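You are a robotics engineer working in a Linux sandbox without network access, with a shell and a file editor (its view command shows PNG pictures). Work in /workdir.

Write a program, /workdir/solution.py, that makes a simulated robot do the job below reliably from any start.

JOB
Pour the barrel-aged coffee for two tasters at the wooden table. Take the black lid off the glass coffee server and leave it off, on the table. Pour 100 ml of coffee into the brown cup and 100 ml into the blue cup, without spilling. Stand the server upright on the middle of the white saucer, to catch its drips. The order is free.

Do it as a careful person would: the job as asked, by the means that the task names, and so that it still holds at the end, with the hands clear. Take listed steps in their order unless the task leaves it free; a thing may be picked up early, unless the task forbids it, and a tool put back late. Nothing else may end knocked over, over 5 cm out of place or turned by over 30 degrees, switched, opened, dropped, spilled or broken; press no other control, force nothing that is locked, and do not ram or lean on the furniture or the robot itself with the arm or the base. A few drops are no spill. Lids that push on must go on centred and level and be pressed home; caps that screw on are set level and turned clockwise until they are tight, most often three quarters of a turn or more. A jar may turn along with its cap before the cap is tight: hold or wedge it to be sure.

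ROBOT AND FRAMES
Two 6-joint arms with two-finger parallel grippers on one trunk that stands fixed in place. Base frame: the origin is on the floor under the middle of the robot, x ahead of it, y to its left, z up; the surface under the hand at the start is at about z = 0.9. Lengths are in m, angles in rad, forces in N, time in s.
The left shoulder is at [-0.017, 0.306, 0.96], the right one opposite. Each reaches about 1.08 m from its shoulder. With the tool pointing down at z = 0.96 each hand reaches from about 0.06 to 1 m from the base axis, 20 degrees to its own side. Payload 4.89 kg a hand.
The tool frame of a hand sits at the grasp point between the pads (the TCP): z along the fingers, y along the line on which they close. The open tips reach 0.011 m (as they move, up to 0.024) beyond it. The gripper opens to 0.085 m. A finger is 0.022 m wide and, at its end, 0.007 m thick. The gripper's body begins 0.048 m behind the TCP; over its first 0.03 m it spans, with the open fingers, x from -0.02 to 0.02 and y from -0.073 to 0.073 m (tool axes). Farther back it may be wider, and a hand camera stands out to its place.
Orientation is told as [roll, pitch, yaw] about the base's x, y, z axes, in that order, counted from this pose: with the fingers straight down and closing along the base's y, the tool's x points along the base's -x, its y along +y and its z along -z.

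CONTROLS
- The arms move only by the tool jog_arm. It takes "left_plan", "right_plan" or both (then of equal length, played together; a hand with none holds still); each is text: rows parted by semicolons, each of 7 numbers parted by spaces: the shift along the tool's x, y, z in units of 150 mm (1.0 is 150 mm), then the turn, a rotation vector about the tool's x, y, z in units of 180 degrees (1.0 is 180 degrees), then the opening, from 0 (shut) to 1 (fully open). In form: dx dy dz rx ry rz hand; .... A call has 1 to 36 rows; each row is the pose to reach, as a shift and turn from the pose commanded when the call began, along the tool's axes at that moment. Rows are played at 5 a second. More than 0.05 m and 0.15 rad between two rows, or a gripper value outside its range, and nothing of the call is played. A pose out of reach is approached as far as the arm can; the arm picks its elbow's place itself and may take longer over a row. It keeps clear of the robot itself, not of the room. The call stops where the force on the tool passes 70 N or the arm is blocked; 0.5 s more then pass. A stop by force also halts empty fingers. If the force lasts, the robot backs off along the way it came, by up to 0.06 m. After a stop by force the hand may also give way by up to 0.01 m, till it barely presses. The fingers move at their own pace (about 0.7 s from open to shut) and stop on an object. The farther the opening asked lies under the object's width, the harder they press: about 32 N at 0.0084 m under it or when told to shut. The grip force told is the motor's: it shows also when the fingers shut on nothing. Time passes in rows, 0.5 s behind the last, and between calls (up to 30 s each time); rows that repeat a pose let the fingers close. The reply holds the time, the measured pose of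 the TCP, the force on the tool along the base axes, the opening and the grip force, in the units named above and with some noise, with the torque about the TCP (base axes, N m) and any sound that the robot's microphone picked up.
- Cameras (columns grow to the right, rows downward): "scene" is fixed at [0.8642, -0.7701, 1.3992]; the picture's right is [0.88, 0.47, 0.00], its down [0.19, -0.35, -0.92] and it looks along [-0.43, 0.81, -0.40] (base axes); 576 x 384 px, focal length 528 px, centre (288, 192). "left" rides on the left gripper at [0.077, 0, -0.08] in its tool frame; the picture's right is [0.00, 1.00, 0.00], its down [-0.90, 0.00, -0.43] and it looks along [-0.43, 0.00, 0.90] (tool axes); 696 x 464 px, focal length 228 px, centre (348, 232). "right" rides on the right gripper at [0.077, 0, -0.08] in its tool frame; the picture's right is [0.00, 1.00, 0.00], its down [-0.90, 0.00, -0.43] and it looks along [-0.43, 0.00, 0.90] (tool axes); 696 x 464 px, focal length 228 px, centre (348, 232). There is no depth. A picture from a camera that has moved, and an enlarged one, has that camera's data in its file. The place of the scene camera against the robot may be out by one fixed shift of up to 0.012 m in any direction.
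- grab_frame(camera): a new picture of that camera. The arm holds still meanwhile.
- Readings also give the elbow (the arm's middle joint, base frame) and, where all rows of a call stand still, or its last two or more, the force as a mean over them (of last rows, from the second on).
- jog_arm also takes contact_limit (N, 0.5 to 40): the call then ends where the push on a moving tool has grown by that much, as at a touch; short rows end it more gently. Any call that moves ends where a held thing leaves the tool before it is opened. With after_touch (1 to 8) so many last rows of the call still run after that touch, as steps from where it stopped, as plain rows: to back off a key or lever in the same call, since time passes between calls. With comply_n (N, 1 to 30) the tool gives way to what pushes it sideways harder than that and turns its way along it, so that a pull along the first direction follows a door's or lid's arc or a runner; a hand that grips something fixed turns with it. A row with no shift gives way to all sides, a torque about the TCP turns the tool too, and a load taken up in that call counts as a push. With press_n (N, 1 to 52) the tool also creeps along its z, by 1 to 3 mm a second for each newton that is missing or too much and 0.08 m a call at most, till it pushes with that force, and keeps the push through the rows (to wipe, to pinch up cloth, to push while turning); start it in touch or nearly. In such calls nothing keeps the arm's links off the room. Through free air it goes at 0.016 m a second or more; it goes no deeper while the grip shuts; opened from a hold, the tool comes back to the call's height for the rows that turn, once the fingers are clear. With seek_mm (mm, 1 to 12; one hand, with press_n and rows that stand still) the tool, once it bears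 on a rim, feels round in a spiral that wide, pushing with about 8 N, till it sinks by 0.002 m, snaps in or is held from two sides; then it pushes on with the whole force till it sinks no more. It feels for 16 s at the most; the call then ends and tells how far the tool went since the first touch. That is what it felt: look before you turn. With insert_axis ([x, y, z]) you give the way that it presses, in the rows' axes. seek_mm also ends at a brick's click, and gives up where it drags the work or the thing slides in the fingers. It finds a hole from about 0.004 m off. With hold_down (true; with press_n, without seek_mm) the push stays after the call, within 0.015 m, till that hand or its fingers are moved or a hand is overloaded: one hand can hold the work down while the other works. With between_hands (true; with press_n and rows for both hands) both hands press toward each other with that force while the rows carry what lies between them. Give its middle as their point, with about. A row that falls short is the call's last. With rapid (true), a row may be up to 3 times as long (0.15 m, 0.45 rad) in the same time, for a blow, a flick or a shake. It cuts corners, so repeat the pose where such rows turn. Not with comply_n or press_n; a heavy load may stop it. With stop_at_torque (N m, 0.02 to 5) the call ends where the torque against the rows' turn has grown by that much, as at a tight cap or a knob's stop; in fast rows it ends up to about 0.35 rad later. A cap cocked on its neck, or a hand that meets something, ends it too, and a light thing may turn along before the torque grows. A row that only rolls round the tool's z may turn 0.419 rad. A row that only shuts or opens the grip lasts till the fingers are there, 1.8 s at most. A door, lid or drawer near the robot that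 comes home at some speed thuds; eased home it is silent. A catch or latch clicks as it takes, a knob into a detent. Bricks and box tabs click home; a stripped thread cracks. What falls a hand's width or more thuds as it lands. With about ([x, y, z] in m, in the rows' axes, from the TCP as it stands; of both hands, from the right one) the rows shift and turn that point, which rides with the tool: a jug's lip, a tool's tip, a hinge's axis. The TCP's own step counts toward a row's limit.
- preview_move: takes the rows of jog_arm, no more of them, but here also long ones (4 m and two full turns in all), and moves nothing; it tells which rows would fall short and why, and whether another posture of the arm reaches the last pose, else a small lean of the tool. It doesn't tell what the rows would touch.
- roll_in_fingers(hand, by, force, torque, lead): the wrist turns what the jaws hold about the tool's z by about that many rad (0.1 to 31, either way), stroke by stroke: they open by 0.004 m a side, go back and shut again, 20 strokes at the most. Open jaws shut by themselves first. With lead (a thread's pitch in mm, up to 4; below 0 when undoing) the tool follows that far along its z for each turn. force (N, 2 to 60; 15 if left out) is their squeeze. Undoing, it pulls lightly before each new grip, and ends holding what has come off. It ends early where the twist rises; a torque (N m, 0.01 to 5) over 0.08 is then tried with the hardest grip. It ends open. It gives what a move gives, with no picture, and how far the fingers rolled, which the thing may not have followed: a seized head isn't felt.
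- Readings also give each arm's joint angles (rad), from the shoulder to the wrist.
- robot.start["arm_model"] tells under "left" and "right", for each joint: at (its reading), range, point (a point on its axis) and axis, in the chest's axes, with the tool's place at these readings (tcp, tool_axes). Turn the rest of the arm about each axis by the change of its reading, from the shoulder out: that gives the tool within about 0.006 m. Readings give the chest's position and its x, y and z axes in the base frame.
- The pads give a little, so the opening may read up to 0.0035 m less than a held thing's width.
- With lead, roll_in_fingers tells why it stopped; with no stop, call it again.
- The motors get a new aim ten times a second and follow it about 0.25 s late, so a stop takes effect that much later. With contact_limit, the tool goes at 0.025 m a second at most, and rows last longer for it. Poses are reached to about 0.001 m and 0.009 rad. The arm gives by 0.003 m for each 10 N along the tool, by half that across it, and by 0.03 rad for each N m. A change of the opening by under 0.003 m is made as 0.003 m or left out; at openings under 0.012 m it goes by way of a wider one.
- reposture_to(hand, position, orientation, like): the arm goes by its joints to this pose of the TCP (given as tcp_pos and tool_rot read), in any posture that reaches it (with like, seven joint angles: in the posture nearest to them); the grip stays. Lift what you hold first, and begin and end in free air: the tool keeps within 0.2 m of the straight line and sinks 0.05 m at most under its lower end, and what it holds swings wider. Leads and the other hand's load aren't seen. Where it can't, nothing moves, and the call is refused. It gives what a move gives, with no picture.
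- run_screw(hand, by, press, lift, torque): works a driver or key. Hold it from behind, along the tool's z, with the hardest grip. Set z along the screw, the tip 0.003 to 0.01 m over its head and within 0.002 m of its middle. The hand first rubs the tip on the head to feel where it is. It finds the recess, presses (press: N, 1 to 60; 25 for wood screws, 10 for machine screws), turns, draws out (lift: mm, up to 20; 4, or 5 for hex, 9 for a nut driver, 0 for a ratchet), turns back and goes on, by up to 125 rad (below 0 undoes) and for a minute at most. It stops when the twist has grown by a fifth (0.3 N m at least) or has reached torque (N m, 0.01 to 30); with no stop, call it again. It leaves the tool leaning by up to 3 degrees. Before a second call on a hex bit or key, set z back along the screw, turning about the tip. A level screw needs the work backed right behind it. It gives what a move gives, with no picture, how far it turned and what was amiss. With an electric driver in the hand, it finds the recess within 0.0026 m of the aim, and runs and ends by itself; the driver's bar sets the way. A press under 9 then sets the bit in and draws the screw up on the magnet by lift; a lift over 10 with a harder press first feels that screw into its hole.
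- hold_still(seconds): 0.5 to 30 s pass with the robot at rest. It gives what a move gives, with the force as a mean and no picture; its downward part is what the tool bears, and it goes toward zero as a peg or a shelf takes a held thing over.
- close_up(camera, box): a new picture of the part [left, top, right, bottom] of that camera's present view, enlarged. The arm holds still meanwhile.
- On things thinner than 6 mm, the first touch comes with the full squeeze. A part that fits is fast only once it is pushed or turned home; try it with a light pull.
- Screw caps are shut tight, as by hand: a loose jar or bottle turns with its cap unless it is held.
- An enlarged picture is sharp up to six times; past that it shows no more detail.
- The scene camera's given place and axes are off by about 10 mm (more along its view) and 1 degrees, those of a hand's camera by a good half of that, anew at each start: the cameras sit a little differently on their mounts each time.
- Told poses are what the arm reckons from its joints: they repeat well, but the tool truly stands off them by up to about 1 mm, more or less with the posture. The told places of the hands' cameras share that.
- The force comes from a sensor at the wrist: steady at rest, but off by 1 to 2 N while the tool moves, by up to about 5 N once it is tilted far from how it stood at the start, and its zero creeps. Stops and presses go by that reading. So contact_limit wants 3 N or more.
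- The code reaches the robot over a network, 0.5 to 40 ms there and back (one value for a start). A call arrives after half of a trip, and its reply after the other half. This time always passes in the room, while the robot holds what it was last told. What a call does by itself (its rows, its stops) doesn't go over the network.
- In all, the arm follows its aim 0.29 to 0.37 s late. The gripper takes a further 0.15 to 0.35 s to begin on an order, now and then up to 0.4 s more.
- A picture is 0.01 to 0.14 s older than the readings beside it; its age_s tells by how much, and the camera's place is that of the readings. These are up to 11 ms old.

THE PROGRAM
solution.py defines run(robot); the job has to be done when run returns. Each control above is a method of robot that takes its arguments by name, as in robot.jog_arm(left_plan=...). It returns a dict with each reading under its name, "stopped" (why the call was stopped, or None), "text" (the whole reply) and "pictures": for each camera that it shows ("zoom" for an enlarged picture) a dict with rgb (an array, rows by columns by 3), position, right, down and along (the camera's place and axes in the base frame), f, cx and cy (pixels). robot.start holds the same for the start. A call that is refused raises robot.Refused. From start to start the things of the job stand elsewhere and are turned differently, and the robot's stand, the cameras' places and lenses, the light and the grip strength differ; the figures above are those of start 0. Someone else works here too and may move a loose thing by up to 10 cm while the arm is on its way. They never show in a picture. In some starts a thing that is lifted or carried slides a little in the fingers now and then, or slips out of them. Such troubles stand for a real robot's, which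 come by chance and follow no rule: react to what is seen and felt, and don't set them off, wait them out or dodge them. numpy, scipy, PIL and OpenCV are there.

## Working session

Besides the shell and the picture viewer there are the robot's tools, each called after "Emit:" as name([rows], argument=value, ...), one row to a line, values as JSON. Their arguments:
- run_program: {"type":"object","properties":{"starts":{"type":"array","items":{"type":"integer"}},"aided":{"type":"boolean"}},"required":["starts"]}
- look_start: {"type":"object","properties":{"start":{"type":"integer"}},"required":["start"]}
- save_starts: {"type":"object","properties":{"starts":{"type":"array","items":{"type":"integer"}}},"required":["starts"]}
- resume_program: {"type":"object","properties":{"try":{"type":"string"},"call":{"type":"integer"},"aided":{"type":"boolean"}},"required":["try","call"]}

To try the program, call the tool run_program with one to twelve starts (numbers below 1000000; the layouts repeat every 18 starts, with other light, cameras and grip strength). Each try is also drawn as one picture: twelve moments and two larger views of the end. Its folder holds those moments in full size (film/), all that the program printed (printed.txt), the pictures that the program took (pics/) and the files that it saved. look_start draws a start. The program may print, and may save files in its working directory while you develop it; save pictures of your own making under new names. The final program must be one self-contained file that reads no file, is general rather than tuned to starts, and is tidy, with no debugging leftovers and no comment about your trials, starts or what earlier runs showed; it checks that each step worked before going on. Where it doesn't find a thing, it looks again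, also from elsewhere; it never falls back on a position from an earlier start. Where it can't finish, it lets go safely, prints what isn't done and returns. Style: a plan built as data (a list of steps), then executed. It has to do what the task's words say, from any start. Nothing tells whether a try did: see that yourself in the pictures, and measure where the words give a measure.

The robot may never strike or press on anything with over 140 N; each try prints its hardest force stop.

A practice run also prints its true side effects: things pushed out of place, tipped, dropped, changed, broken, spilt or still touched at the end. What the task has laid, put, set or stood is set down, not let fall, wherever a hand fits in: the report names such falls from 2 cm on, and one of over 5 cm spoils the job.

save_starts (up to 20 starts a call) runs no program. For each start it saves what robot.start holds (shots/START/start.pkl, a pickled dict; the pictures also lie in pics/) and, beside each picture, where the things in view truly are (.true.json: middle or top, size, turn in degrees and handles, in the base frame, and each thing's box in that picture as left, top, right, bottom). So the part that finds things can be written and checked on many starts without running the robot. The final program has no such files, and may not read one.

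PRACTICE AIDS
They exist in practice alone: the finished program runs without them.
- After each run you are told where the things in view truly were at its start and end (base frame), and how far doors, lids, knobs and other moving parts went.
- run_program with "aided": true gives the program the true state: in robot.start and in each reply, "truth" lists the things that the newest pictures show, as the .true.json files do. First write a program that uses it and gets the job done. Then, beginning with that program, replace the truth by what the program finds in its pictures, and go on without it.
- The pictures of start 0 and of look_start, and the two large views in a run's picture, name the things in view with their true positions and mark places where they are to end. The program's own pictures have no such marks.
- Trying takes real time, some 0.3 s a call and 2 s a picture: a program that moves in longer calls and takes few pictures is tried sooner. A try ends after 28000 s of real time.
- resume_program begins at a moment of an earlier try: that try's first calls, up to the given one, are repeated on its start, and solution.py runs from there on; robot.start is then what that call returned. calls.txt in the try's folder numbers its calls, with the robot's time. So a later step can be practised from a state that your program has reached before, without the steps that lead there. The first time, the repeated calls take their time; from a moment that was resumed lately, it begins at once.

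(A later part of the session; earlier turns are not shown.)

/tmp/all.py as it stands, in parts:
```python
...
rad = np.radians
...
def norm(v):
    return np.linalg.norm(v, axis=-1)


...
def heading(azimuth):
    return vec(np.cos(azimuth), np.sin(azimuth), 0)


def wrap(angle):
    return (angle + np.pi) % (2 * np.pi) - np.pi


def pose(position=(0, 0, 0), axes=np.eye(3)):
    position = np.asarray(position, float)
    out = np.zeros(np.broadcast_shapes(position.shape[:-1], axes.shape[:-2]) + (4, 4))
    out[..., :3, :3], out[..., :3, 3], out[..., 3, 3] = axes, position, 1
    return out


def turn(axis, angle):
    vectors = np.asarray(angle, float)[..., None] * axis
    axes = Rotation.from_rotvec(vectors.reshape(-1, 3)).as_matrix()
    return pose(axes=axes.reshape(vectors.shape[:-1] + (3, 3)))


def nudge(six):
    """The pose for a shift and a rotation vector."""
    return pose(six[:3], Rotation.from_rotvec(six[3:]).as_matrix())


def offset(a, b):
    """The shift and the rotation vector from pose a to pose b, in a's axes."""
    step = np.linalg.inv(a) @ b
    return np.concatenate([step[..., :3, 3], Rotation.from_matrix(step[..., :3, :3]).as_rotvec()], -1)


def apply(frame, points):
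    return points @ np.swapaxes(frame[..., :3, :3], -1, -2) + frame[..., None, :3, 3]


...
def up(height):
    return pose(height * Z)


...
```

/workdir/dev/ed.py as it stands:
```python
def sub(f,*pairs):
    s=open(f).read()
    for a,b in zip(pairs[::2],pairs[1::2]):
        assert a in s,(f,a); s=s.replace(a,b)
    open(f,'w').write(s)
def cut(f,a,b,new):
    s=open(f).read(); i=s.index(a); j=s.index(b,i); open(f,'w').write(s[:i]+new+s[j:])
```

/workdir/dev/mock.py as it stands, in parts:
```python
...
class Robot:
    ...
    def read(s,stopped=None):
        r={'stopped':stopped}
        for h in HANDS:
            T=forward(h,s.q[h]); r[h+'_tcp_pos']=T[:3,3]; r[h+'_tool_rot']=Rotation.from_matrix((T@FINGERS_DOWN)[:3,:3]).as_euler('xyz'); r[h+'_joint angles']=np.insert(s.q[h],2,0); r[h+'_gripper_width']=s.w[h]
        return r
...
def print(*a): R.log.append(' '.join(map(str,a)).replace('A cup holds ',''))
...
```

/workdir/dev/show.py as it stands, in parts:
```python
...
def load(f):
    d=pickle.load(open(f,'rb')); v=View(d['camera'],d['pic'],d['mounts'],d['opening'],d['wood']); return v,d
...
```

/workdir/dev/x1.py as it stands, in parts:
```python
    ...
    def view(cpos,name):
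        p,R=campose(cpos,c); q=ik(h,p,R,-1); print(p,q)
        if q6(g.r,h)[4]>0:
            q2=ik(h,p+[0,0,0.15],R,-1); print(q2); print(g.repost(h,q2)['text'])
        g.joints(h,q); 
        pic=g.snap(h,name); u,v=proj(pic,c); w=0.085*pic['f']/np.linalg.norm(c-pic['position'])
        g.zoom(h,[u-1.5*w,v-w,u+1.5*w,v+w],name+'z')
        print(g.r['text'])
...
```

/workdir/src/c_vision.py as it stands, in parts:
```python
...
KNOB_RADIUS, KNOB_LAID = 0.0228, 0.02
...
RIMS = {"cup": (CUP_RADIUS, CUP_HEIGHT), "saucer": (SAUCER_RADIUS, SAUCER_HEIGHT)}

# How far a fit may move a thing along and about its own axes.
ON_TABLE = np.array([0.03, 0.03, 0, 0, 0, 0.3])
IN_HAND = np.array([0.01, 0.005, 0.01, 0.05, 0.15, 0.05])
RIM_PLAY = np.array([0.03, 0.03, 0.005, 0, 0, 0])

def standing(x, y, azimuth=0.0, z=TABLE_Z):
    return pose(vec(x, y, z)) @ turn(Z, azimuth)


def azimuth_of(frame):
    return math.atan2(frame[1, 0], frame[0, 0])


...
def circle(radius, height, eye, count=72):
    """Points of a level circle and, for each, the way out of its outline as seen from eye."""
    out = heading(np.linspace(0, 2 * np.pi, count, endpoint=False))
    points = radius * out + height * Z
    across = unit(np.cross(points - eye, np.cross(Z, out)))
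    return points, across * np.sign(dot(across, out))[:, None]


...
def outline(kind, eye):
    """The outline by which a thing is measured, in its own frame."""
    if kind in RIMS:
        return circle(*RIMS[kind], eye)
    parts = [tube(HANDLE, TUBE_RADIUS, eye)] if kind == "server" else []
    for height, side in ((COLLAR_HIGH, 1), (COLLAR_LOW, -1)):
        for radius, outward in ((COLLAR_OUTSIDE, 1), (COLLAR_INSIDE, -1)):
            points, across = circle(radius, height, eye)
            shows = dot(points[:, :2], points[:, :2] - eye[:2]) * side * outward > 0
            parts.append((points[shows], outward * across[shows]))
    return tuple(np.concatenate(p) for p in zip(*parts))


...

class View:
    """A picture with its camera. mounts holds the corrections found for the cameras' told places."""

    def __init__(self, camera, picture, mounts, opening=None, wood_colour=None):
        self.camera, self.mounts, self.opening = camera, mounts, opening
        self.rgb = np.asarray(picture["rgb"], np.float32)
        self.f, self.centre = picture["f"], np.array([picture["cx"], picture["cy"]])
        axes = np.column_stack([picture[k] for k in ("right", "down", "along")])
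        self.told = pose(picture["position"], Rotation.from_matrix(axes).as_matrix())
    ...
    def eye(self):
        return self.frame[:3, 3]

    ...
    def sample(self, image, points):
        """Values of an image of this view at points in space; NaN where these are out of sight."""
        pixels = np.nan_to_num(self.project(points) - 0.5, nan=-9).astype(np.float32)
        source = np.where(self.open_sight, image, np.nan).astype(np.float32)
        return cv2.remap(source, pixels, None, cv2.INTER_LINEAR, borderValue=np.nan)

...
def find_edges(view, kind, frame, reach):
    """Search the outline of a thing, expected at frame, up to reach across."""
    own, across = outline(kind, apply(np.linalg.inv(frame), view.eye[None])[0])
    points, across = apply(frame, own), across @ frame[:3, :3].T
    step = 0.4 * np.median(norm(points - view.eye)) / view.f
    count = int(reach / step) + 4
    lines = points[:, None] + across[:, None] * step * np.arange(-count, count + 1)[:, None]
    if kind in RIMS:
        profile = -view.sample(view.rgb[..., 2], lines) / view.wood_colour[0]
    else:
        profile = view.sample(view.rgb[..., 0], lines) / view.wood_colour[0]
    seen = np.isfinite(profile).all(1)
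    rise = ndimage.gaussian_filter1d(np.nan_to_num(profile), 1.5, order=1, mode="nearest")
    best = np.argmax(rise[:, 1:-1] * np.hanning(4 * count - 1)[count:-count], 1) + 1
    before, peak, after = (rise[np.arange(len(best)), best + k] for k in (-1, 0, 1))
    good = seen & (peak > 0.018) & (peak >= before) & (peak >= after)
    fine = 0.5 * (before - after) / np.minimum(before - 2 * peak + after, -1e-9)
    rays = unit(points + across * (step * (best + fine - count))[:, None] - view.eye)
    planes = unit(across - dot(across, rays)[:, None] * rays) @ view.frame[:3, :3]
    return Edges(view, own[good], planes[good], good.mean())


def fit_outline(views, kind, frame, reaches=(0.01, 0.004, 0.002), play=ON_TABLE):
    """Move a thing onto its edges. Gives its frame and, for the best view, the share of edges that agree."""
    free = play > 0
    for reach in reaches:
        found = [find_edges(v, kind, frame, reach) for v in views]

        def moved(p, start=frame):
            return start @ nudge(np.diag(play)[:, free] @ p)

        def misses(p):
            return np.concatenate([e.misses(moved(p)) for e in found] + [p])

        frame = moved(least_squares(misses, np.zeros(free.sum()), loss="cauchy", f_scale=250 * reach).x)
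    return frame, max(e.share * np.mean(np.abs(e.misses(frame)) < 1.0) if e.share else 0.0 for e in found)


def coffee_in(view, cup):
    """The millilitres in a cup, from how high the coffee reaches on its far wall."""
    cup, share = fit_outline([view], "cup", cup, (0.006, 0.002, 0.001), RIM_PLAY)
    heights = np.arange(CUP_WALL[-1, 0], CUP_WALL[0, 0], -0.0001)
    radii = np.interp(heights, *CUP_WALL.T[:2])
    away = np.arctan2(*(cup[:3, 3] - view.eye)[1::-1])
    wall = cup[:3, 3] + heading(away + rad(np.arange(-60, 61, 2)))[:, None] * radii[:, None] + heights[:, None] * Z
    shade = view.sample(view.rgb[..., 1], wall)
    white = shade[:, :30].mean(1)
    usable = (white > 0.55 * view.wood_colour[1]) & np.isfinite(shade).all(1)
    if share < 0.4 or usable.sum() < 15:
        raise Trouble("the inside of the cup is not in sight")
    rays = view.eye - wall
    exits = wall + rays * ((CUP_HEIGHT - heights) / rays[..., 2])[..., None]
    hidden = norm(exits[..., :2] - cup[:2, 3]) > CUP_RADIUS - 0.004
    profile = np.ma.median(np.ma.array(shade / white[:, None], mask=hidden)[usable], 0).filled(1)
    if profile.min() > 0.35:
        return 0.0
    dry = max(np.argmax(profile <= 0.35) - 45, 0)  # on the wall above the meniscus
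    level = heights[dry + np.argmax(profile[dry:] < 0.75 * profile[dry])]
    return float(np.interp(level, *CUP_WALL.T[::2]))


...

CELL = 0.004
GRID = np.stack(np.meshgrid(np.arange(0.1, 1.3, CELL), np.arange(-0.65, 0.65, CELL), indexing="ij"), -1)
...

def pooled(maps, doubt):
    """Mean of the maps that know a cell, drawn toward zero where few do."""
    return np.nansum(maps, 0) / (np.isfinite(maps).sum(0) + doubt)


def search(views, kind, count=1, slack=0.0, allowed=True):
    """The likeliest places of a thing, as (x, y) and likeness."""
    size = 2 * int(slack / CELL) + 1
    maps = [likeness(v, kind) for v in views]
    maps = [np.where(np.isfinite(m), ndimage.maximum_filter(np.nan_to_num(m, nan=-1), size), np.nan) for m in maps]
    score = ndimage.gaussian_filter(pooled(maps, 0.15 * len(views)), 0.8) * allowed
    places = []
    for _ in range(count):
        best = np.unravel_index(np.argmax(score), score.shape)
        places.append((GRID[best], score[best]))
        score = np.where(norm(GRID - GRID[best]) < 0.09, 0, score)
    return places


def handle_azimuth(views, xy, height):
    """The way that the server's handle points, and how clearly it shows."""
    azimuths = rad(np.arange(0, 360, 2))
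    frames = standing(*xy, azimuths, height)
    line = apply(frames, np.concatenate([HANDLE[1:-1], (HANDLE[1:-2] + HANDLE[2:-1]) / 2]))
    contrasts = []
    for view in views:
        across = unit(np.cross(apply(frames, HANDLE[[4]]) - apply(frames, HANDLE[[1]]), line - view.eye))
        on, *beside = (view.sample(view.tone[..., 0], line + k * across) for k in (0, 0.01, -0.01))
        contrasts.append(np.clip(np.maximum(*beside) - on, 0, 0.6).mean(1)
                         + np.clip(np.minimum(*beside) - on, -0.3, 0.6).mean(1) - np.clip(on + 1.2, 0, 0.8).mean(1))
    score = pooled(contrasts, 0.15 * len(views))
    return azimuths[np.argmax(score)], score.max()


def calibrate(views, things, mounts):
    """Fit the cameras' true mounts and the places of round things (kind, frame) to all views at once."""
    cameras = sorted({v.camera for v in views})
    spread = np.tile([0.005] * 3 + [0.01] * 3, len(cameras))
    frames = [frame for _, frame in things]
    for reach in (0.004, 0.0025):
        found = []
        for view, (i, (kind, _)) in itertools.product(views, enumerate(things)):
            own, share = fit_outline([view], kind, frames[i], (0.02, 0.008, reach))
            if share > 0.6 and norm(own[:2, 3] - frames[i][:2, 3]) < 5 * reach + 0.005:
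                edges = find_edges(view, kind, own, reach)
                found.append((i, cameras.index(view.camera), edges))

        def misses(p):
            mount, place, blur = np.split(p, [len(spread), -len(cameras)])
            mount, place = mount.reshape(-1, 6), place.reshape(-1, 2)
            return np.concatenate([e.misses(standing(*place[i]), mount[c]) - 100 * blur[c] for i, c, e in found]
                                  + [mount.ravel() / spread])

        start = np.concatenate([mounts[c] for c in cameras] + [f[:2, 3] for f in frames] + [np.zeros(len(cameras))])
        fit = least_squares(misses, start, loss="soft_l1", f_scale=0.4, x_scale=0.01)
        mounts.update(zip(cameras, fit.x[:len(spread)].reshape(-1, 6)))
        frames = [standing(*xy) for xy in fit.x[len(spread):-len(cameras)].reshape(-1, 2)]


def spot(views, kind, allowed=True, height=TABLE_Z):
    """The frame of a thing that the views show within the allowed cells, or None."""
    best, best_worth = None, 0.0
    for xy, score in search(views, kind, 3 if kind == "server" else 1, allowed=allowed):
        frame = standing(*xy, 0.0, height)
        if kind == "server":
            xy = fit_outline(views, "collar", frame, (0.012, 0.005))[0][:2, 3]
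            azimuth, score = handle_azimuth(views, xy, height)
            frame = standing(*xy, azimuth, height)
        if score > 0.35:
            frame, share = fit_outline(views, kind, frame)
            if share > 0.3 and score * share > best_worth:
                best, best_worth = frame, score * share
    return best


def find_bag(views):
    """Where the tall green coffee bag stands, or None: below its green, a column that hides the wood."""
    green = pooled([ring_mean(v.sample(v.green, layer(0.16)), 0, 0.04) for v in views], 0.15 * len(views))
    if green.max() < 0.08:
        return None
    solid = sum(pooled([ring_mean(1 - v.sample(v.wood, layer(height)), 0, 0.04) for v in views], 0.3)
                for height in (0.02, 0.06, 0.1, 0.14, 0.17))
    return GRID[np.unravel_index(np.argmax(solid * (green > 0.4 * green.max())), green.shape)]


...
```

View /workdir/dev/o.png

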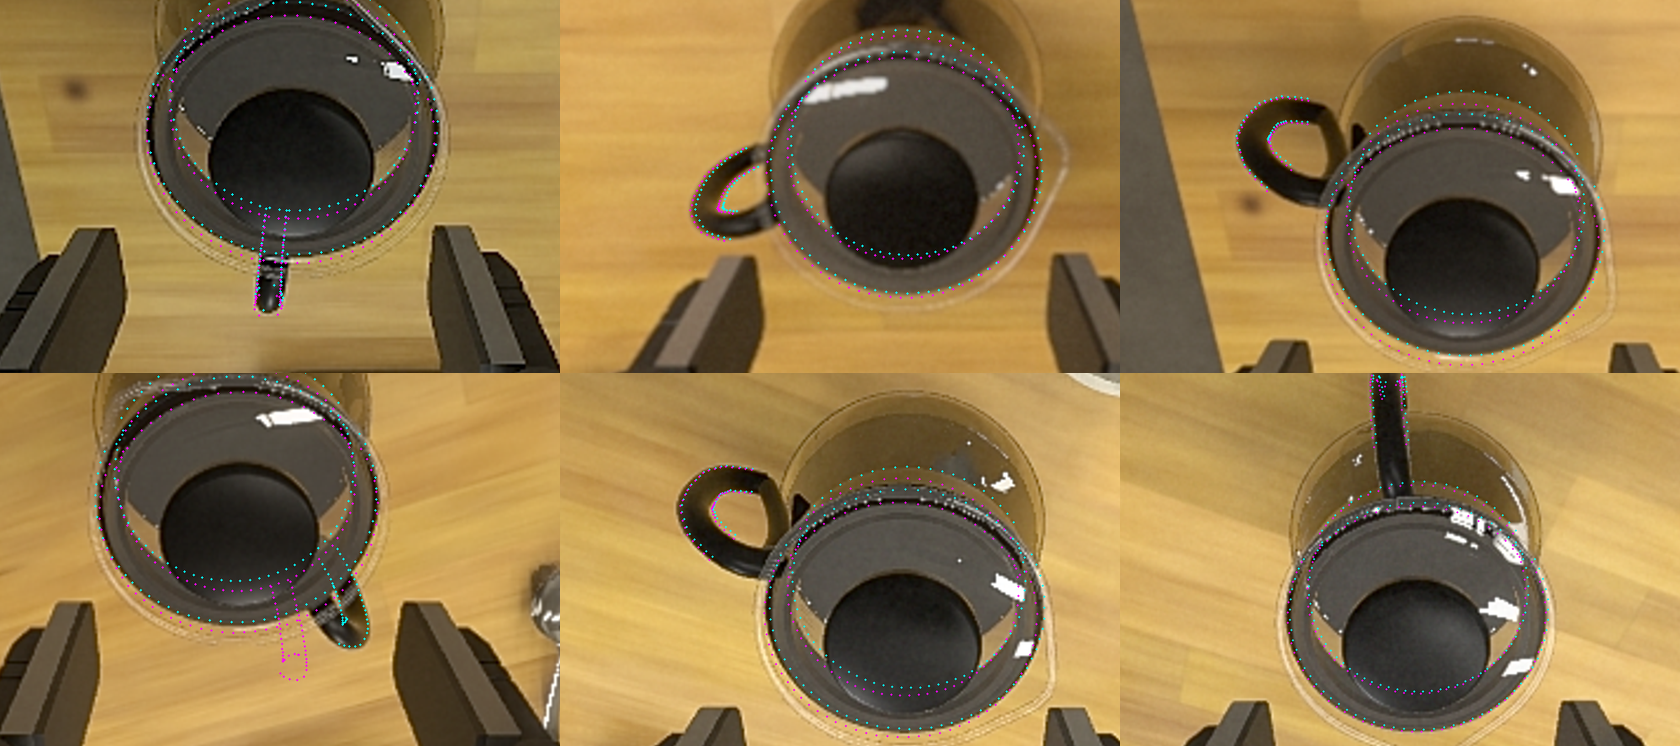

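```bash
cd /workdir; export OMP_NUM_THREADS=1 OPENBLAS_NUM_THREADS=1; cat > /tmp/e.py <<'EOF'
exec(open('dev/ed.py').read())
sub('src/c_vision.py','''IN_HAND = np.array([0.01, 0.005, 0.01, 0.05, 0.15, 0.05])
''','''IN_HAND = np.array([0.003, 0.003, 0.004, 0.15, 0.1, 0.15])
''','''# How far a fit may move a thing along and about its own axes.
''','''HOOKED = pose([0.0765, 0, 0.085])  # where the fingers hold the handle

# How far a fit may move a thing along and about its own axes.
''','''        return circle(*RIMS[kind], eye)
''','''        return circle(*RIMS[kind], eye)
    if kind == "lid":
        return circle(KNOB_RADIUS, KNOB_LAID, eye)
''','play=ON_TABLE):','play=ON_TABLE, pivot=np.eye(4)):',
'return start @ nudge(np.diag(play)[:, free] @ p)','return start @ pivot @ nudge(np.diag(play)[:, free] @ p) @ np.linalg.inv(pivot)',
'''        profile = view.sample(view.rgb[..., 0], lines) / view.wood_colour[0]
''','''        profile = (view.sample(view.rgb[..., 0], lines) / view.wood_colour[0]) ** GAMMA
''','CELL = 0.004','GAMMA = 1.0\nCELL = 0.004',
'''def coffee_in(''','''def fit_held(view, frame):
    """Like fit_outline, for the server that may have swung about its handle."""
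    swings = [HOOKED @ turn(X, roll) @ turn(Z, yaw) @ np.linalg.inv(HOOKED)
              for roll, yaw in itertools.product(rad([0, -12, 12]), repeat=2)]
    fits = [fit_outline([view], "collar", frame @ swing, (0.01, 0.004, 0.002), IN_HAND, HOOKED) for swing in swings]
    return max(fits, key=lambda fit: fit[1] - 2 * norm(offset(frame @ HOOKED, fit[0] @ HOOKED)[:3]))


def coffee_in(''')
EOF
python3 /tmp/e.py; cat > dev/v5.py <<'EOF'
exec(open('dev/show.py').read().split("if __name__")[0])
import time
np.set_printoptions(precision=1)
def tru(d):
    for t in d['truth'] or []:
        if t['name']=='coffee server':
            a=rad(t['yaw']); return np.array(t['centre'])+0.0113*heading(a), wrap(a+np.pi), t['tilt']
GAMMA=float(sys.argv[1]); mode=sys.argv[2]
for f in sys.argv[3:]:
    v,d=load(f); T=tru(d); b=d['before']; held=d['opening']<0.015; lid=0.06<d['opening']<0.07
    if T is None: continue
    if mode=='lid' and lid:
        fr,sh=fit_outline([v],'lid',up(0.106)@b); print(f[5:-11],(fr[:2,3]-T[0][:2])*1000,'%.2f'%sh, end=' | ')
        fr,sh=fit_outline([v],'lid',up(0.106)@b,play=RIM_PLAY); print((fr[:3,3]-[*T[0][:2],1.006])*1000,'%.2f'%sh)
    if mode=='held' and held:
        if f[5:15] in('017_start0','017_start3') and int(f[-14:-11])>{'0':91,'3':59}[f[14]]: continue
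        if f[5:15]=='017_start0' and int(f[-14:-11])==91: b=b@turn(Z,rad(-21))
        t=time.time(); fr,sh=fit_held(v,b); c=apply(fr,np.array([[0,0,0.06]]))[0]
        print(f[5:-11],(c-T[0])*1000,'az %.1f'%np.degrees(wrap(azimuth_of(fr)-T[1])),'tilt %.1f %d'%(np.degrees(np.arccos(fr[2,2])),T[2]),'sh %.2f'%sh)
    if mode=='stand' and not held and not lid:
        fr,sh=fit_outline([v],'collar',b,(0.012,0.005)); az,cl=handle_azimuth([v],fr[:2,3],b[2,3]); F,s2=fit_outline([v],'server',standing(*fr[:2,3],az,b[2,3]),(0.005,0.002))
        print(f[5:-11],'col',(fr[:2,3]-T[0][:2])*1000,'%.2f clar %.2f az %.1f fit %s %.1f sh %.2f'%(sh,cl,np.degrees(wrap(az-T[1])),(F[:2,3]-T[0][:2])*1000,np.degrees(wrap(azimuth_of(F)-T[1])),s2))
EOF
for g in 1 0.5; do echo G $g; python3 dev/v5.py $g lid runs/01[567]_*/v*_server.pkl; done; paste <(python3 dev/v5.py 1 held runs/01[57]_*/v*_server.pkl) <(python3 dev/v5.py 0.5 held runs/01[57]_*/v*_server.pkl | cut -d' ' -f2-); paste <(python3 dev/v5.py 1 stand runs/01[57]_*/v*_server.pkl) <(python3 dev/v5.py 0.5 stand runs/01[57]_*/v*_server.pkl | sed 's/.*fit//')
```

```text
G 1
015_start12/v026 [0.  0.9] 0.74 | [-7.8  0.8 21.1] 0.40
016_start12/v026 [-0.1  0.8] 0.71 | [-8.5  1.1 22. ] 0.39
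017_start0/v026 [-1.8 -1.4] 0.69 | [-10.2  -0.6  21.3] 0.40
017_start1/v026 [-0.5  0.9] 0.93 | [-9.6  3.6 26.5] 0.38
017_start2/v026 [-0.5  1.5] 0.65 | [-5.7  2.6 15.9] 0.36
017_start3/v026 [0.2 0.1] 0.76 | [-7.1  2.1 20.8] 0.38
017_start4/v026 [-1.2 -1.7] 0.75 | [-9.7 -2.1 20.2] 0.38
017_start5/v026 [-1.4 -2. ] 0.83 | [-8.4 -3.  19.3] 0.33
G 0.5
015_start12/v026 [0.1 1. ] 0.67 | [-8.4  1.4 21.1] 0.36
016_start12/v026 [-0.   0.9] 0.76 | [-6.7  0.9 19.9] 0.31
017_start0/v026 [-1.7 -1.4] 0.71 | [-10.   -0.7  21.1] 0.36
017_start1/v026 [-0.6  0.8] 0.88 | [ 0.8  0.7 -2.9] 0.92
017_start2/v026 [-0.4  1.6] 0.58 | [-5.5  2.  15.4] 0.39
017_start3/v026 [0.2 0.2] 0.74 | [-7.6  0.4 20.3] 0.36
017_start4/v026 [-1.2 -1.6] 0.78 | [-8.2 -3.2 18.9] 0.39
017_start5/v026 [-1.4 -2. ] 0.82 | [-8.3 -2.7 18.8] 0.36
015_start12/v048 [2.6 3.3 0.9] az -6.2 tilt 3.2 2 sh 0.53	[2.7 3.5 0.8] az -4.1 tilt 3.1 2 sh 0.54
015_start12/v050 [2.3 4.1 1. ] az -1.5 tilt 0.5 1 sh 0.58	[2.4 4.  1.1] az -2.9 tilt 0.5 1 sh 0.56
015_start12/v082 [2.3 3.3 1.2] az 0.4 tilt 1.5 1 sh 0.53	[2.4 3.6 1. ] az -1.9 tilt 1.7 1 sh 0.51
015_start12/v103 [2.7 3.1 0.9] az -2.6 tilt 2.8 3 sh 0.58	[2.7 3.3 0.7] az -1.5 tilt 2.6 3 sh 0.56
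015_start12/v127 [2.5 3.  0.8] az -0.9 tilt 1.9 2 sh 0.58	[2.5 3.4 0.6] az -1.0 tilt 1.6 2 sh 0.58
015_start12/v161 [2.8 3.  0.9] az -1.0 tilt 0.1 0 sh 0.65	[2.8 3.2 0.8] az -1.6 tilt 0.2 0 sh 0.66
015_start12/v182 [2.7 2.6 0.7] az 3.4 tilt 2.7 3 sh 0.66	[2.7 3.  0.5] az 5.1 tilt 2.6 3 sh 0.67
015_start12/v202 [2.5 2.9 1.3] az 0.2 tilt 0.1 0 sh 0.68	[2.5 3.3 1.1] az 0.2 tilt 0.2 0 sh 0.69
015_start12/v228 [3.  2.7 1. ] az 8.6 tilt 3.3 3 sh 0.71	[3.1 2.9 0.8] az 1.0 tilt 3.3 3 sh 0.70
017_start0/v047 [-0.4 -1.4  2.3] az 7.8 tilt 1.5 1 sh 0.55	[-0.3 -1.4  2.3] az 5.1 tilt 1.4 1 sh 0.56
017_start0/v049 [-0.8 -0.8  2.2] az 5.8 tilt 0.1 1 sh 0.45	[-0.6 -0.6  2.3] az 1.7 tilt 0.4 1 sh 0.51
017_start0/v091 [-0.9 -1.3  2.7] az 4.0 tilt 0.9 2 sh 0.41	[-1.  -1.2  2.7] az 4.5 tilt 1.1 2 sh 0.47
017_start1/v048 [-2.2  0.1  2.2] az -0.2 tilt 0.6 1 sh 0.54	[-1.9  0.2  2.1] az -2.4 tilt 0.4 1 sh 0.58
017_start1/v050 [-2.5  1.8  1.2] az -1.5 tilt 1.6 2 sh 0.61	[-2.2  1.9  1. ] az -5.1 tilt 1.4 2 sh 0.63
017_start1/v086 [-2.1  1.7  2.1] az 6.0 tilt 3.4 3 sh 0.65	[-2.   1.6  2.1] az -3.2 tilt 3.2 3 sh 0.62
017_start1/v096 [-1.5  1.3  0.9] az 2.1 tilt 2.3 2 sh 0.58	[-1.   1.3  0.7] az -1.0 tilt 2.0 2 sh 0.58
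017_start1/v106 [-1.9  1.6  1.1] az 3.3 tilt 2.0 2 sh 0.62	[-1.5  1.8  0.9] az 1.1 tilt 1.9 2 sh 0.60
017_start1/v116 [-2.3  1.1  1.3] az 0.6 tilt 0.2 0 sh 0.61	[-2.3  1.1  1.3] az -0.8 tilt 0.1 0 sh 0.59
017_start1/v126 [-1.9  0.9  1.4] az -4.4 tilt 1.8 2 sh 0.66	[-1.6  1.   1.2] az 0.9 tilt 1.8 2 sh 0.62
017_start1/v135 [-3.1  1.1  1.4] az -6.0 tilt 0.3 0 sh 0.69	[-2.8  1.3  1.2] az -6.5 tilt 0.2 0 sh 0.62
017_start2/v048 [ 0.6 -0.7  0.6] az -0.7 tilt 1.1 1 sh 0.40	[ 6.5  0.8 -2.4] az -8.3 tilt 5.4 1 sh 0.43
017_start2/v050 [ 2.3 -0.6  0.6] az -0.5 tilt 0.2 0 sh 0.47	[ 3.8  0.5 -0.5] az -0.1 tilt 1.0 0 sh 0.49
017_start2/v085 [ 3.2  2.4 -1. ] az -1.7 tilt 6.4 7 sh 0.54	[ 3.5  7.2 -3.7] az -2.1 tilt 8.3 7 sh 0.56
017_start2/v119 [ 3.5  1.4 -0.2] az 5.3 tilt 0.5 1 sh 0.58	[ 3.5  1.9 -0.4] az 7.9 tilt 0.6 1 sh 0.56
017_start2/v138 [ 0.3 -0.8 -0.3] az -0.6 tilt 1.9 2 sh 0.60	[ 0.3 -0.4 -0.5] az 6.0 tilt 2.0 2 sh 0.61
017_start2/v144 [-0.8 -1.2 -1.1] az -0.6 tilt 0.3 1 sh 0.57	[-0.4 -1.6 -1.6] az -0.3 tilt 0.5 1 sh 0.55
017_start3/v047 [ 0.1 -0.4  0.8] az -2.7 tilt 7.1 7 sh 0.68	[-0.  -0.5  0.6] az -2.9 tilt 7.0 7 sh 0.72
017_start3/v049 [-0.6  0.7 -0.3] az -3.7 tilt 12.6 13 sh 0.40	[-2.9  1.8 -2.7] az -4.9 tilt 11.8 13 sh 0.55
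017_start3/v051 [-24.9  -8.2  11. ] az 6.9 tilt 8.0 13 sh 0.20	[-2.9  1.7 -2.8] az -5.4 tilt 11.7 13 sh 0.50
017_start3/v053 [-26.   -6.6  10.5] az 7.3 tilt 8.4 13 sh 0.19	[-3.   2.1 -2.1] az -5.1 tilt 12.9 13 sh 0.44
017_start3/v055 [-0.2  0.8  0.2] az -2.9 tilt 14.6 13 sh 0.42	[-2.1  1.4 -2.4] az -4.9 tilt 12.4 13 sh 0.53
017_start3/v057 [-0.1  0.3  0.7] az -4.6 tilt 13.0 13 sh 0.41	[-2.8  1.4 -2.2] az -5.0 tilt 11.9 13 sh 0.55
017_start3/v059 [1.2 1.9 3.7] az -7.5 tilt 15.4 12 sh 0.45	[-0.1  0.3  0.8] az -6.9 tilt 12.7 12 sh 0.49
017_start4/v050 [-1.2  0.2  2. ] az -4.6 tilt 1.9 2 sh 0.42	[-0.8  0.4  1.8] az -4.4 tilt 1.7 2 sh 0.42
017_start4/v052 [-1.2  0.8  2.6] az -2.9 tilt 0.1 0 sh 0.52	[-0.9  0.9  2.4] az -4.7 tilt 0.3 0 sh 0.52
017_start4/v092 [1.9 4.2 0.5] az -13.5 tilt 4.9 1 sh 0.51	[-0.3  0.1  3.1] az -4.1 tilt 1.3 1 sh 0.49
017_start4/v123 [-0.4  0.1  2.5] az -3.8 tilt 0.6 1 sh 0.53	[-0.2  0.3  2.3] az -3.0 tilt 0.8 1 sh 0.52
017_start5/v046 [-1.5 -2.1  2.7] az 2.4 tilt 0.2 0 sh 0.51	[-1.3 -1.7  2.5] az 3.2 tilt 0.4 0 sh 0.49
017_start5/v048 [-1.6 -0.5  2.5] az 4.1 tilt 1.6 0 sh 0.51	[-1.6 -1.1  2.7] az 3.8 tilt 0.7 0 sh 0.51
017_start5/v090 [-0.9 -1.3  2.5] az 1.9 tilt 0.4 0 sh 0.51	[-0.7 -1.   2.3] az 1.5 tilt 0.2 0 sh 0.52
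017_start5/v124 [-1.5 -0.5  3.3] az 3.6 tilt 0.6 1 sh 0.50	[-1.5 -0.5  3.3] az 3.3 tilt 0.3 1 sh 0.51
015_start12/v039 col [2.7 2.5] 0.61 clar 1.04 az 2.0 fit [2.6 2.5] 0.5 sh 0.67	 [2.6 2.6] 0.3 sh 0.61
015_start12/v041 col [2.5 2.3] 0.71 clar 1.04 az 0.0 fit [2.6 2.2] 0.5 sh 0.74	 [2.5 2.2] 0.6 sh 0.69
015_start12/v233 col [6.7 9.3] 0.45 clar 0.37 az 158.0 fit [6.4 9.6] 158.9 sh 0.37	 [6.5 9.7] 157.5 sh 0.39
017_start0/v038 col [-1.7 -1.8] 0.58 clar 1.01 az -3.0 fit [-1.4 -1.9] 0.5 sh 0.65	 [-1.3 -1.8] 0.6 sh 0.64
017_start0/v040 col [-2.5 -2.9] 0.59 clar 1.04 az -1.0 fit [-1.5 -2.8] 1.3 sh 0.57	 [-1.5 -2.9] 1.2 sh 0.58
017_start1/v039 col [-0.7  1.1] 0.64 clar 1.04 az 1.0 fit [-0.6  0.8] -0.9 sh 0.56	 [-1.4  0.7] 0.0 sh 0.45
017_start1/v041 col [-0.1  1.7] 0.63 clar 1.04 az -1.0 fit [-0.1  0.8] -0.8 sh 0.60	 [-0.8  0.9] -0.2 sh 0.53
017_start1/v141 col [-1.3  0.2] 0.54 clar 1.04 az -2.0 fit [-1.6 -0.2] 0.3 sh 0.65	 [-1.4 -0.1] -0.3 sh 0.55
017_start2/v039 col [ 0.9 -1.3] 0.60 clar 1.04 az 2.0 fit [ 0.7 -1.2] 0.2 sh 0.62	 [ 1.  -1.3] 0.1 sh 0.57
017_start2/v041 col [ 0.3 -1.4] 0.56 clar 1.04 az 2.0 fit [ 0.4 -1.2] 0.1 sh 0.58	 [ 0.4 -1.2] 0.5 sh 0.54
017_start2/v125 col [3.1 2.1] 0.83 clar 1.04 az 1.0 fit [3.  2.1] 0.8 sh 0.84	 [2.9 2.1] 0.9 sh 0.78
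017_start2/v129 col [ 0.3 -0.6] 0.63 clar 0.94 az 3.0 fit [ 0.5 -0.2] 0.4 sh 0.52	 [0.6 0. ] 0.9 sh 0.42
017_start2/v131 col [-0.1 -0.8] 0.69 clar 1.04 az 3.0 fit [-0.1 -0.9] 0.3 sh 0.62	 [ 0.1 -0.3] 0.2 sh 0.46
017_start2/v150 col [-1.  -2.9] 0.56 clar 1.04 az 0.0 fit [-1.3 -2.6] -1.8 sh 0.52	 [-1.2 -3. ] -2.3 sh 0.45
017_start3/v037 col [-0.5 -0.7] 0.76 clar 0.77 az 3.0 fit [-0.1 -0.4] -0.1 sh 0.71	 [-0.1 -0.4] 0.2 sh 0.64
017_start3/v039 col [-0.2 -1. ] 0.69 clar 0.85 az -3.0 fit [ 0.  -0.8] -0.2 sh 0.73	 [ 0.1 -0.7] -0.2 sh 0.73
017_start4/v041 col [0.1 0.8] 0.58 clar 1.02 az 3.0 fit [-0.1  0.4] -0.8 sh 0.63	 [-0.3  0.5] -0.6 sh 0.59
017_start4/v043 col [1.5 1.1] 0.59 clar 1.04 az -1.0 fit [1.1 0.5] -1.9 sh 0.52	 [1.3 0.3] -1.5 sh 0.49
017_start4/v129 col [4.  2.5] 0.46 clar 1.02 az -1.0 fit [4.1 0.7] -2.1 sh 0.41	 [4.  0.6] -1.6 sh 0.35
017_start5/v037 col [-1.   0.4] 0.62 clar 1.02 az -3.0 fit [-1.4  0.2] 0.6 sh 0.65	 [-1.3  0.3] 1.0 sh 0.62
017_start5/v039 col [-1.   1.4] 0.58 clar 1.04 az -1.0 fit [-1.4  0.7] 1.7 sh 0.51	 [-1.6  0.5] 1.2 sh 0.55
017_start5/v130 col [4.  3.4] 0.45 clar 0.95 az 1.0 fit [0.2 4.2] 1.3 sh 0.41	 [0.2 4.2] 1.2 sh 0.41
```

```bash
cd /workdir; export OMP_NUM_THREADS=1 OPENBLAS_NUM_THREADS=1; cat > /tmp/e.py <<'EOF'
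exec(open('dev/ed.py').read())
sub('src/c_vision.py','IN_HAND = np.array([0.003, 0.003, 0.004, 0.15, 0.1, 0.15])','IN_HAND = np.array([0.003, 0, 0.004, 0.15, 0.1, 0.15])',
'''ON_TABLE = np.array([0.03, 0.03, 0, 0, 0, 0.3])
''','''SLIDING = np.array([0.03, 0.03, 0, 0, 0, 0])
TURNING = np.array([0.03, 0.03, 0, 0, 0, 0.3])
''','play=ON_TABLE,','play=SLIDING,',
'''def fit_held(''','''def fit_standing(views, frame):
    """Like fit_outline, for the standing server with its handle any way round."""
    frame, _ = fit_outline(views, "collar", frame, (0.012, 0.005))
    azimuth, clarity = handle_azimuth(views, frame)
    frame, share = fit_outline(views, "server", standing(*frame[:2, 3], azimuth, frame[2, 3]), (0.006, 0.002), TURNING)
    return frame, share * (clarity > 0.45)


def fit_held(''')
s=open('src/c_vision.py').read()
i=s.index('def handle_azimuth'); j=s.index('def calibrate'); ha=s[i:j]; s=s[:i]+s[j:]
ha=ha.replace('(views, xy, height)','(views, frame)').replace('standing(*xy, azimuths, height)','standing(*frame[:2, 3], azimuths, frame[2, 3])')
i=s.index('def pooled'); j=s.index('def search('); po=s[i:j]; s=s[:i]+s[j:]
s=s.replace('def fit_standing(',ha+'def fit_standing(').replace('class View:',po+'class View:')
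open('src/c_vision.py','w').write(s)
cut('src/c_vision.py','def spot(','def find_bag','''def spot(views, kind, allowed=True):
    """The frame of a thing that the views show within the allowed cells, or None."""
    if kind == "server":
        fits = [fit_standing(views, standing(*xy)) for xy, _ in search(views, kind, 3, allowed=allowed)]
    else:
        fits = [fit_outline(views, kind, standing(*xy)) for xy, score in search(views, kind, allowed=allowed)
                if score > 0.35]
    frame, share = max(fits, key=lambda fit: fit[1], default=(None, 0))
    return frame if share > 0.3 else None


''')
EOF
python3 /tmp/e.py; sed -i 's/handle_azimuth(\[v\],fr\[:2,3\],b\[2,3\])/handle_azimuth([v],fr)/' dev/v5.py; paste <(python3 dev/v5.py 1 held runs/01[57]_*/v*_server.pkl) <(python3 dev/v5.py 0.7 held runs/01[57]_*/v*_server.pkl | cut -d' ' -f2-)  <(python3 dev/v5.py 0.5 held runs/01[57]_*/v*_server.pkl | cut -d' ' -f2-) | sed 's/_start/_/; s/tilt //g; s/  */ /g' | grep -vE "015_12/v(05|10|12|16|20)|017_1/v(09|10|11)"
```

```text
015_12/v048 [3. 5. 0.4] az -4.4 4.9 2 sh 0.56	[2.7 3.5 0.8] az -5.4 3.1 2 sh 0.56	[2.7 3.6 0.7] az -3.8 3.0 2 sh 0.55
015_12/v082 [2.4 3.2 1.2] az -1.5 1.4 1 sh 0.53	[2.1 6.7 0.3] az -5.3 1.5 1 sh 0.56	[2.4 3.6 1.1] az -1.6 1.7 1 sh 0.53
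015_12/v182 [2.7 2.6 0.7] az 3.6 2.7 3 sh 0.67	[2.7 2.9 0.6] az 3.8 2.6 3 sh 0.65	[2.7 3. 0.6] az 3.6 2.6 3 sh 0.67
015_12/v228 [3. 2.5 1.1] az 0.9 3.3 3 sh 0.70	[3. 2.8 0.9] az 0.8 3.3 3 sh 0.69	[3.1 2.9 0.9] az 0.6 3.2 3 sh 0.69
017_0/v047 [-0.3 -1.3 2.4] az 4.7 1.4 1 sh 0.54	[-0.3 -1.3 2.4] az 4.8 1.4 1 sh 0.56	[-0.4 -1.4 2.3] az 4.9 1.5 1 sh 0.56
017_0/v049 [-0.3 -0.4 2.4] az 2.9 0.6 1 sh 0.46	[-0.9 -0.8 2.1] az 3.6 0.3 1 sh 0.48	[-0.5 -0.5 2.3] az 3.3 0.4 1 sh 0.49
017_0/v091 [-0.9 -1.3 2.7] az 2.7 0.8 2 sh 0.42	[-1. -1.2 2.7] az 2.3 1.0 2 sh 0.44	[-1. -1.2 2.7] az 2.2 1.2 2 sh 0.47
017_1/v048 [-2.2 0.1 2.2] az -0.3 0.6 1 sh 0.54	[-2.1 0.1 2.2] az -0.8 0.6 1 sh 0.59	[-1.9 0.4 1.9] az -1.2 0.6 1 sh 0.58
017_1/v050 [-2.4 1.9 1.1] az -0.8 1.6 2 sh 0.63	[-2.2 1.9 1. ] az -1.4 1.5 2 sh 0.62	[-2.2 1.9 1.1] az -1.3 1.4 2 sh 0.59
017_1/v086 [-2.1 1.7 2.1] az 5.5 3.4 3 sh 0.65	[-2. 1.8 2. ] az 5.0 3.3 3 sh 0.66	[-1.9 1.7 2. ] az 5.6 3.2 3 sh 0.60
017_1/v126 [-1.8 0.9 1.3] az 0.7 1.8 2 sh 0.67	[-1.7 1. 1.2] az 0.0 1.8 2 sh 0.65	[-1.6 1. 1.2] az -0.2 1.8 2 sh 0.64
017_1/v135 [-3. 1.2 1.4] az -7.2 0.3 0 sh 0.67	[-2.8 1.2 1.2] az -7.0 0.2 0 sh 0.67	[-2.7 1.3 1.2] az -7.0 0.2 0 sh 0.61
017_2/v048 [ 2.9 -0.2 -0.6] az -2.4 2.6 1 sh 0.41	[ 5. 0.3 -1.7] az -4.3 4.7 1 sh 0.44	[ 6.6 0.7 -2.3] az -5.5 5.8 1 sh 0.44
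017_2/v050 [ 2.3 -0.6 0.6] az -0.5 0.2 0 sh 0.48	[ 4. 0.7 -0.4] az -1.9 1.5 0 sh 0.49	[ 4.7 1.1 -0.9] az -3.2 1.7 0 sh 0.49
017_2/v085 [ 3.2 2.2 -0.9] az -2.7 6.4 7 sh 0.53	[ 3.2 2.6 -1.2] az -2.8 6.2 7 sh 0.54	[ 3.5 5.3 -3. ] az -5.0 6.5 7 sh 0.55
017_2/v119 [ 3.5 1.4 -0.2] az 5.3 0.4 1 sh 0.58	[ 3.5 1.5 -0.2] az 5.3 0.5 1 sh 0.55	[ 3.5 1.8 -0.4] az 5.4 0.5 1 sh 0.57
017_2/v138 [ 0.3 -0.8 -0.3] az -0.3 2.0 2 sh 0.60	[ 0.3 -0.5 -0.5] az -0.0 1.9 2 sh 0.61	[ 0.2 -0.3 -0.6] az 0.0 2.1 2 sh 0.58
017_2/v144 [-0.8 -1.2 -1.1] az -0.4 0.3 1 sh 0.58	[-0.6 -1.3 -1.3] az -0.8 0.3 1 sh 0.55	[-0.4 -1.4 -1.6] az -0.5 0.6 1 sh 0.53
017_3/v047 [ 0.3 -0.3 0.9] az -3.6 7.3 7 sh 0.71	[ 0.1 -0.4 0.8] az -2.4 7.1 7 sh 0.70	[-0. -0.5 0.6] az -2.6 7.1 7 sh 0.69
017_3/v049 [ 0.8 -0.4 1.5] az -5.6 14.2 13 sh 0.42	[-0.7 0.7 -0. ] az -4.9 13.4 13 sh 0.39	[-2.4 1.5 -2.3] az -3.9 11.8 13 sh 0.52
017_3/v051 [-0.8 0.7 -0.1] az -5.6 13.8 13 sh 0.38	[0.6 0. 1.2] az -6.4 14.4 13 sh 0.38	[-2.2 1.5 -2. ] az -4.8 12.1 13 sh 0.43
017_3/v053 [-2.3 1.8 -1.8] az -5.1 12.1 13 sh 0.42	[-2.9 1.9 -2. ] az -4.5 12.8 13 sh 0.42	[-3.1 1.7 -2.8] az -4.2 11.8 13 sh 0.55
017_3/v055 [0.5 0.4 0.7] az -5.5 14.4 13 sh 0.40	[-1.3 1. -1.7] az -4.4 12.5 13 sh 0.49	[-2.2 1.5 -2.6] az -3.7 12.4 13 sh 0.56
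017_3/v057 [ 1.2 -0.6 2.2] az -6.5 14.4 13 sh 0.40	[-1.9 0.9 -1.3] az -4.8 12.1 13 sh 0.52	[-3.4 1.6 -2.7] az -3.8 11.7 13 sh 0.54
017_3/v059 [-0.4 0.1 1. ] az -5.6 13.5 12 sh 0.47	[-0.7 0.1 0.6] az -5.4 13.4 12 sh 0.50	[-0. 0.4 0.9] az -6.0 12.6 12 sh 0.49
017_4/v050 [-1.2 0.1 2.1] az -3.6 2.0 2 sh 0.43	[ 1.8 2.2 -0. ] az -6.8 4.5 2 sh 0.43	[ 1.9 2.1 -0.3] az -5.9 3.8 2 sh 0.44
017_4/v052 [-1.1 0.9 2.6] az -3.1 0.2 0 sh 0.52	[-1. 0.9 2.5] az -3.1 0.1 0 sh 0.52	[-0.9 0.9 2.4] az -3.1 0.4 0 sh 0.52
017_4/v092 [-0.4 -0.2 3.3] az -5.3 1.3 1 sh 0.51	[-0.3 -0.1 3.2] az -5.5 1.3 1 sh 0.50	[-0.3 0. 3.1] az -5.3 1.6 1 sh 0.47
017_4/v123 [-0.3 0.3 2.4] az -4.2 0.6 1 sh 0.53	[-0.2 0.3 2.4] az -4.2 0.7 1 sh 0.53	[-0.3 0.3 2.4] az -4.1 0.7 1 sh 0.52
017_5/v046 [-1.1 -1. 2.1] az 3.3 0.9 0 sh 0.50	[-1.2 -1.1 2.2] az 3.2 0.6 0 sh 0.53	[-1.4 -1.9 2.5] az 2.3 0.2 0 sh 0.49
017_5/v048 [-1.6 -0.4 2.4] az 4.0 1.6 0 sh 0.51	[-1.6 -0.3 2.3] az 4.1 1.4 0 sh 0.51	[-1.6 -1.2 2.7] az 3.6 0.7 0 sh 0.51
017_5/v090 [-0.8 -1.2 2.4] az 3.8 0.2 0 sh 0.51	[-0.7 -1. 2.3] az 4.0 0.0 0 sh 0.53	[-0.7 -1. 2.3] az 3.9 0.3 0 sh 0.52
017_5/v124 [-1.8 -0.7 3.4] az 3.6 0.2 1 sh 0.51	[-1.3 -0.4 3.2] az 3.3 0.6 1 sh 0.52	[-1.5 -0.5 3.3] az 4.6 0.5 1 sh 0.52
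```

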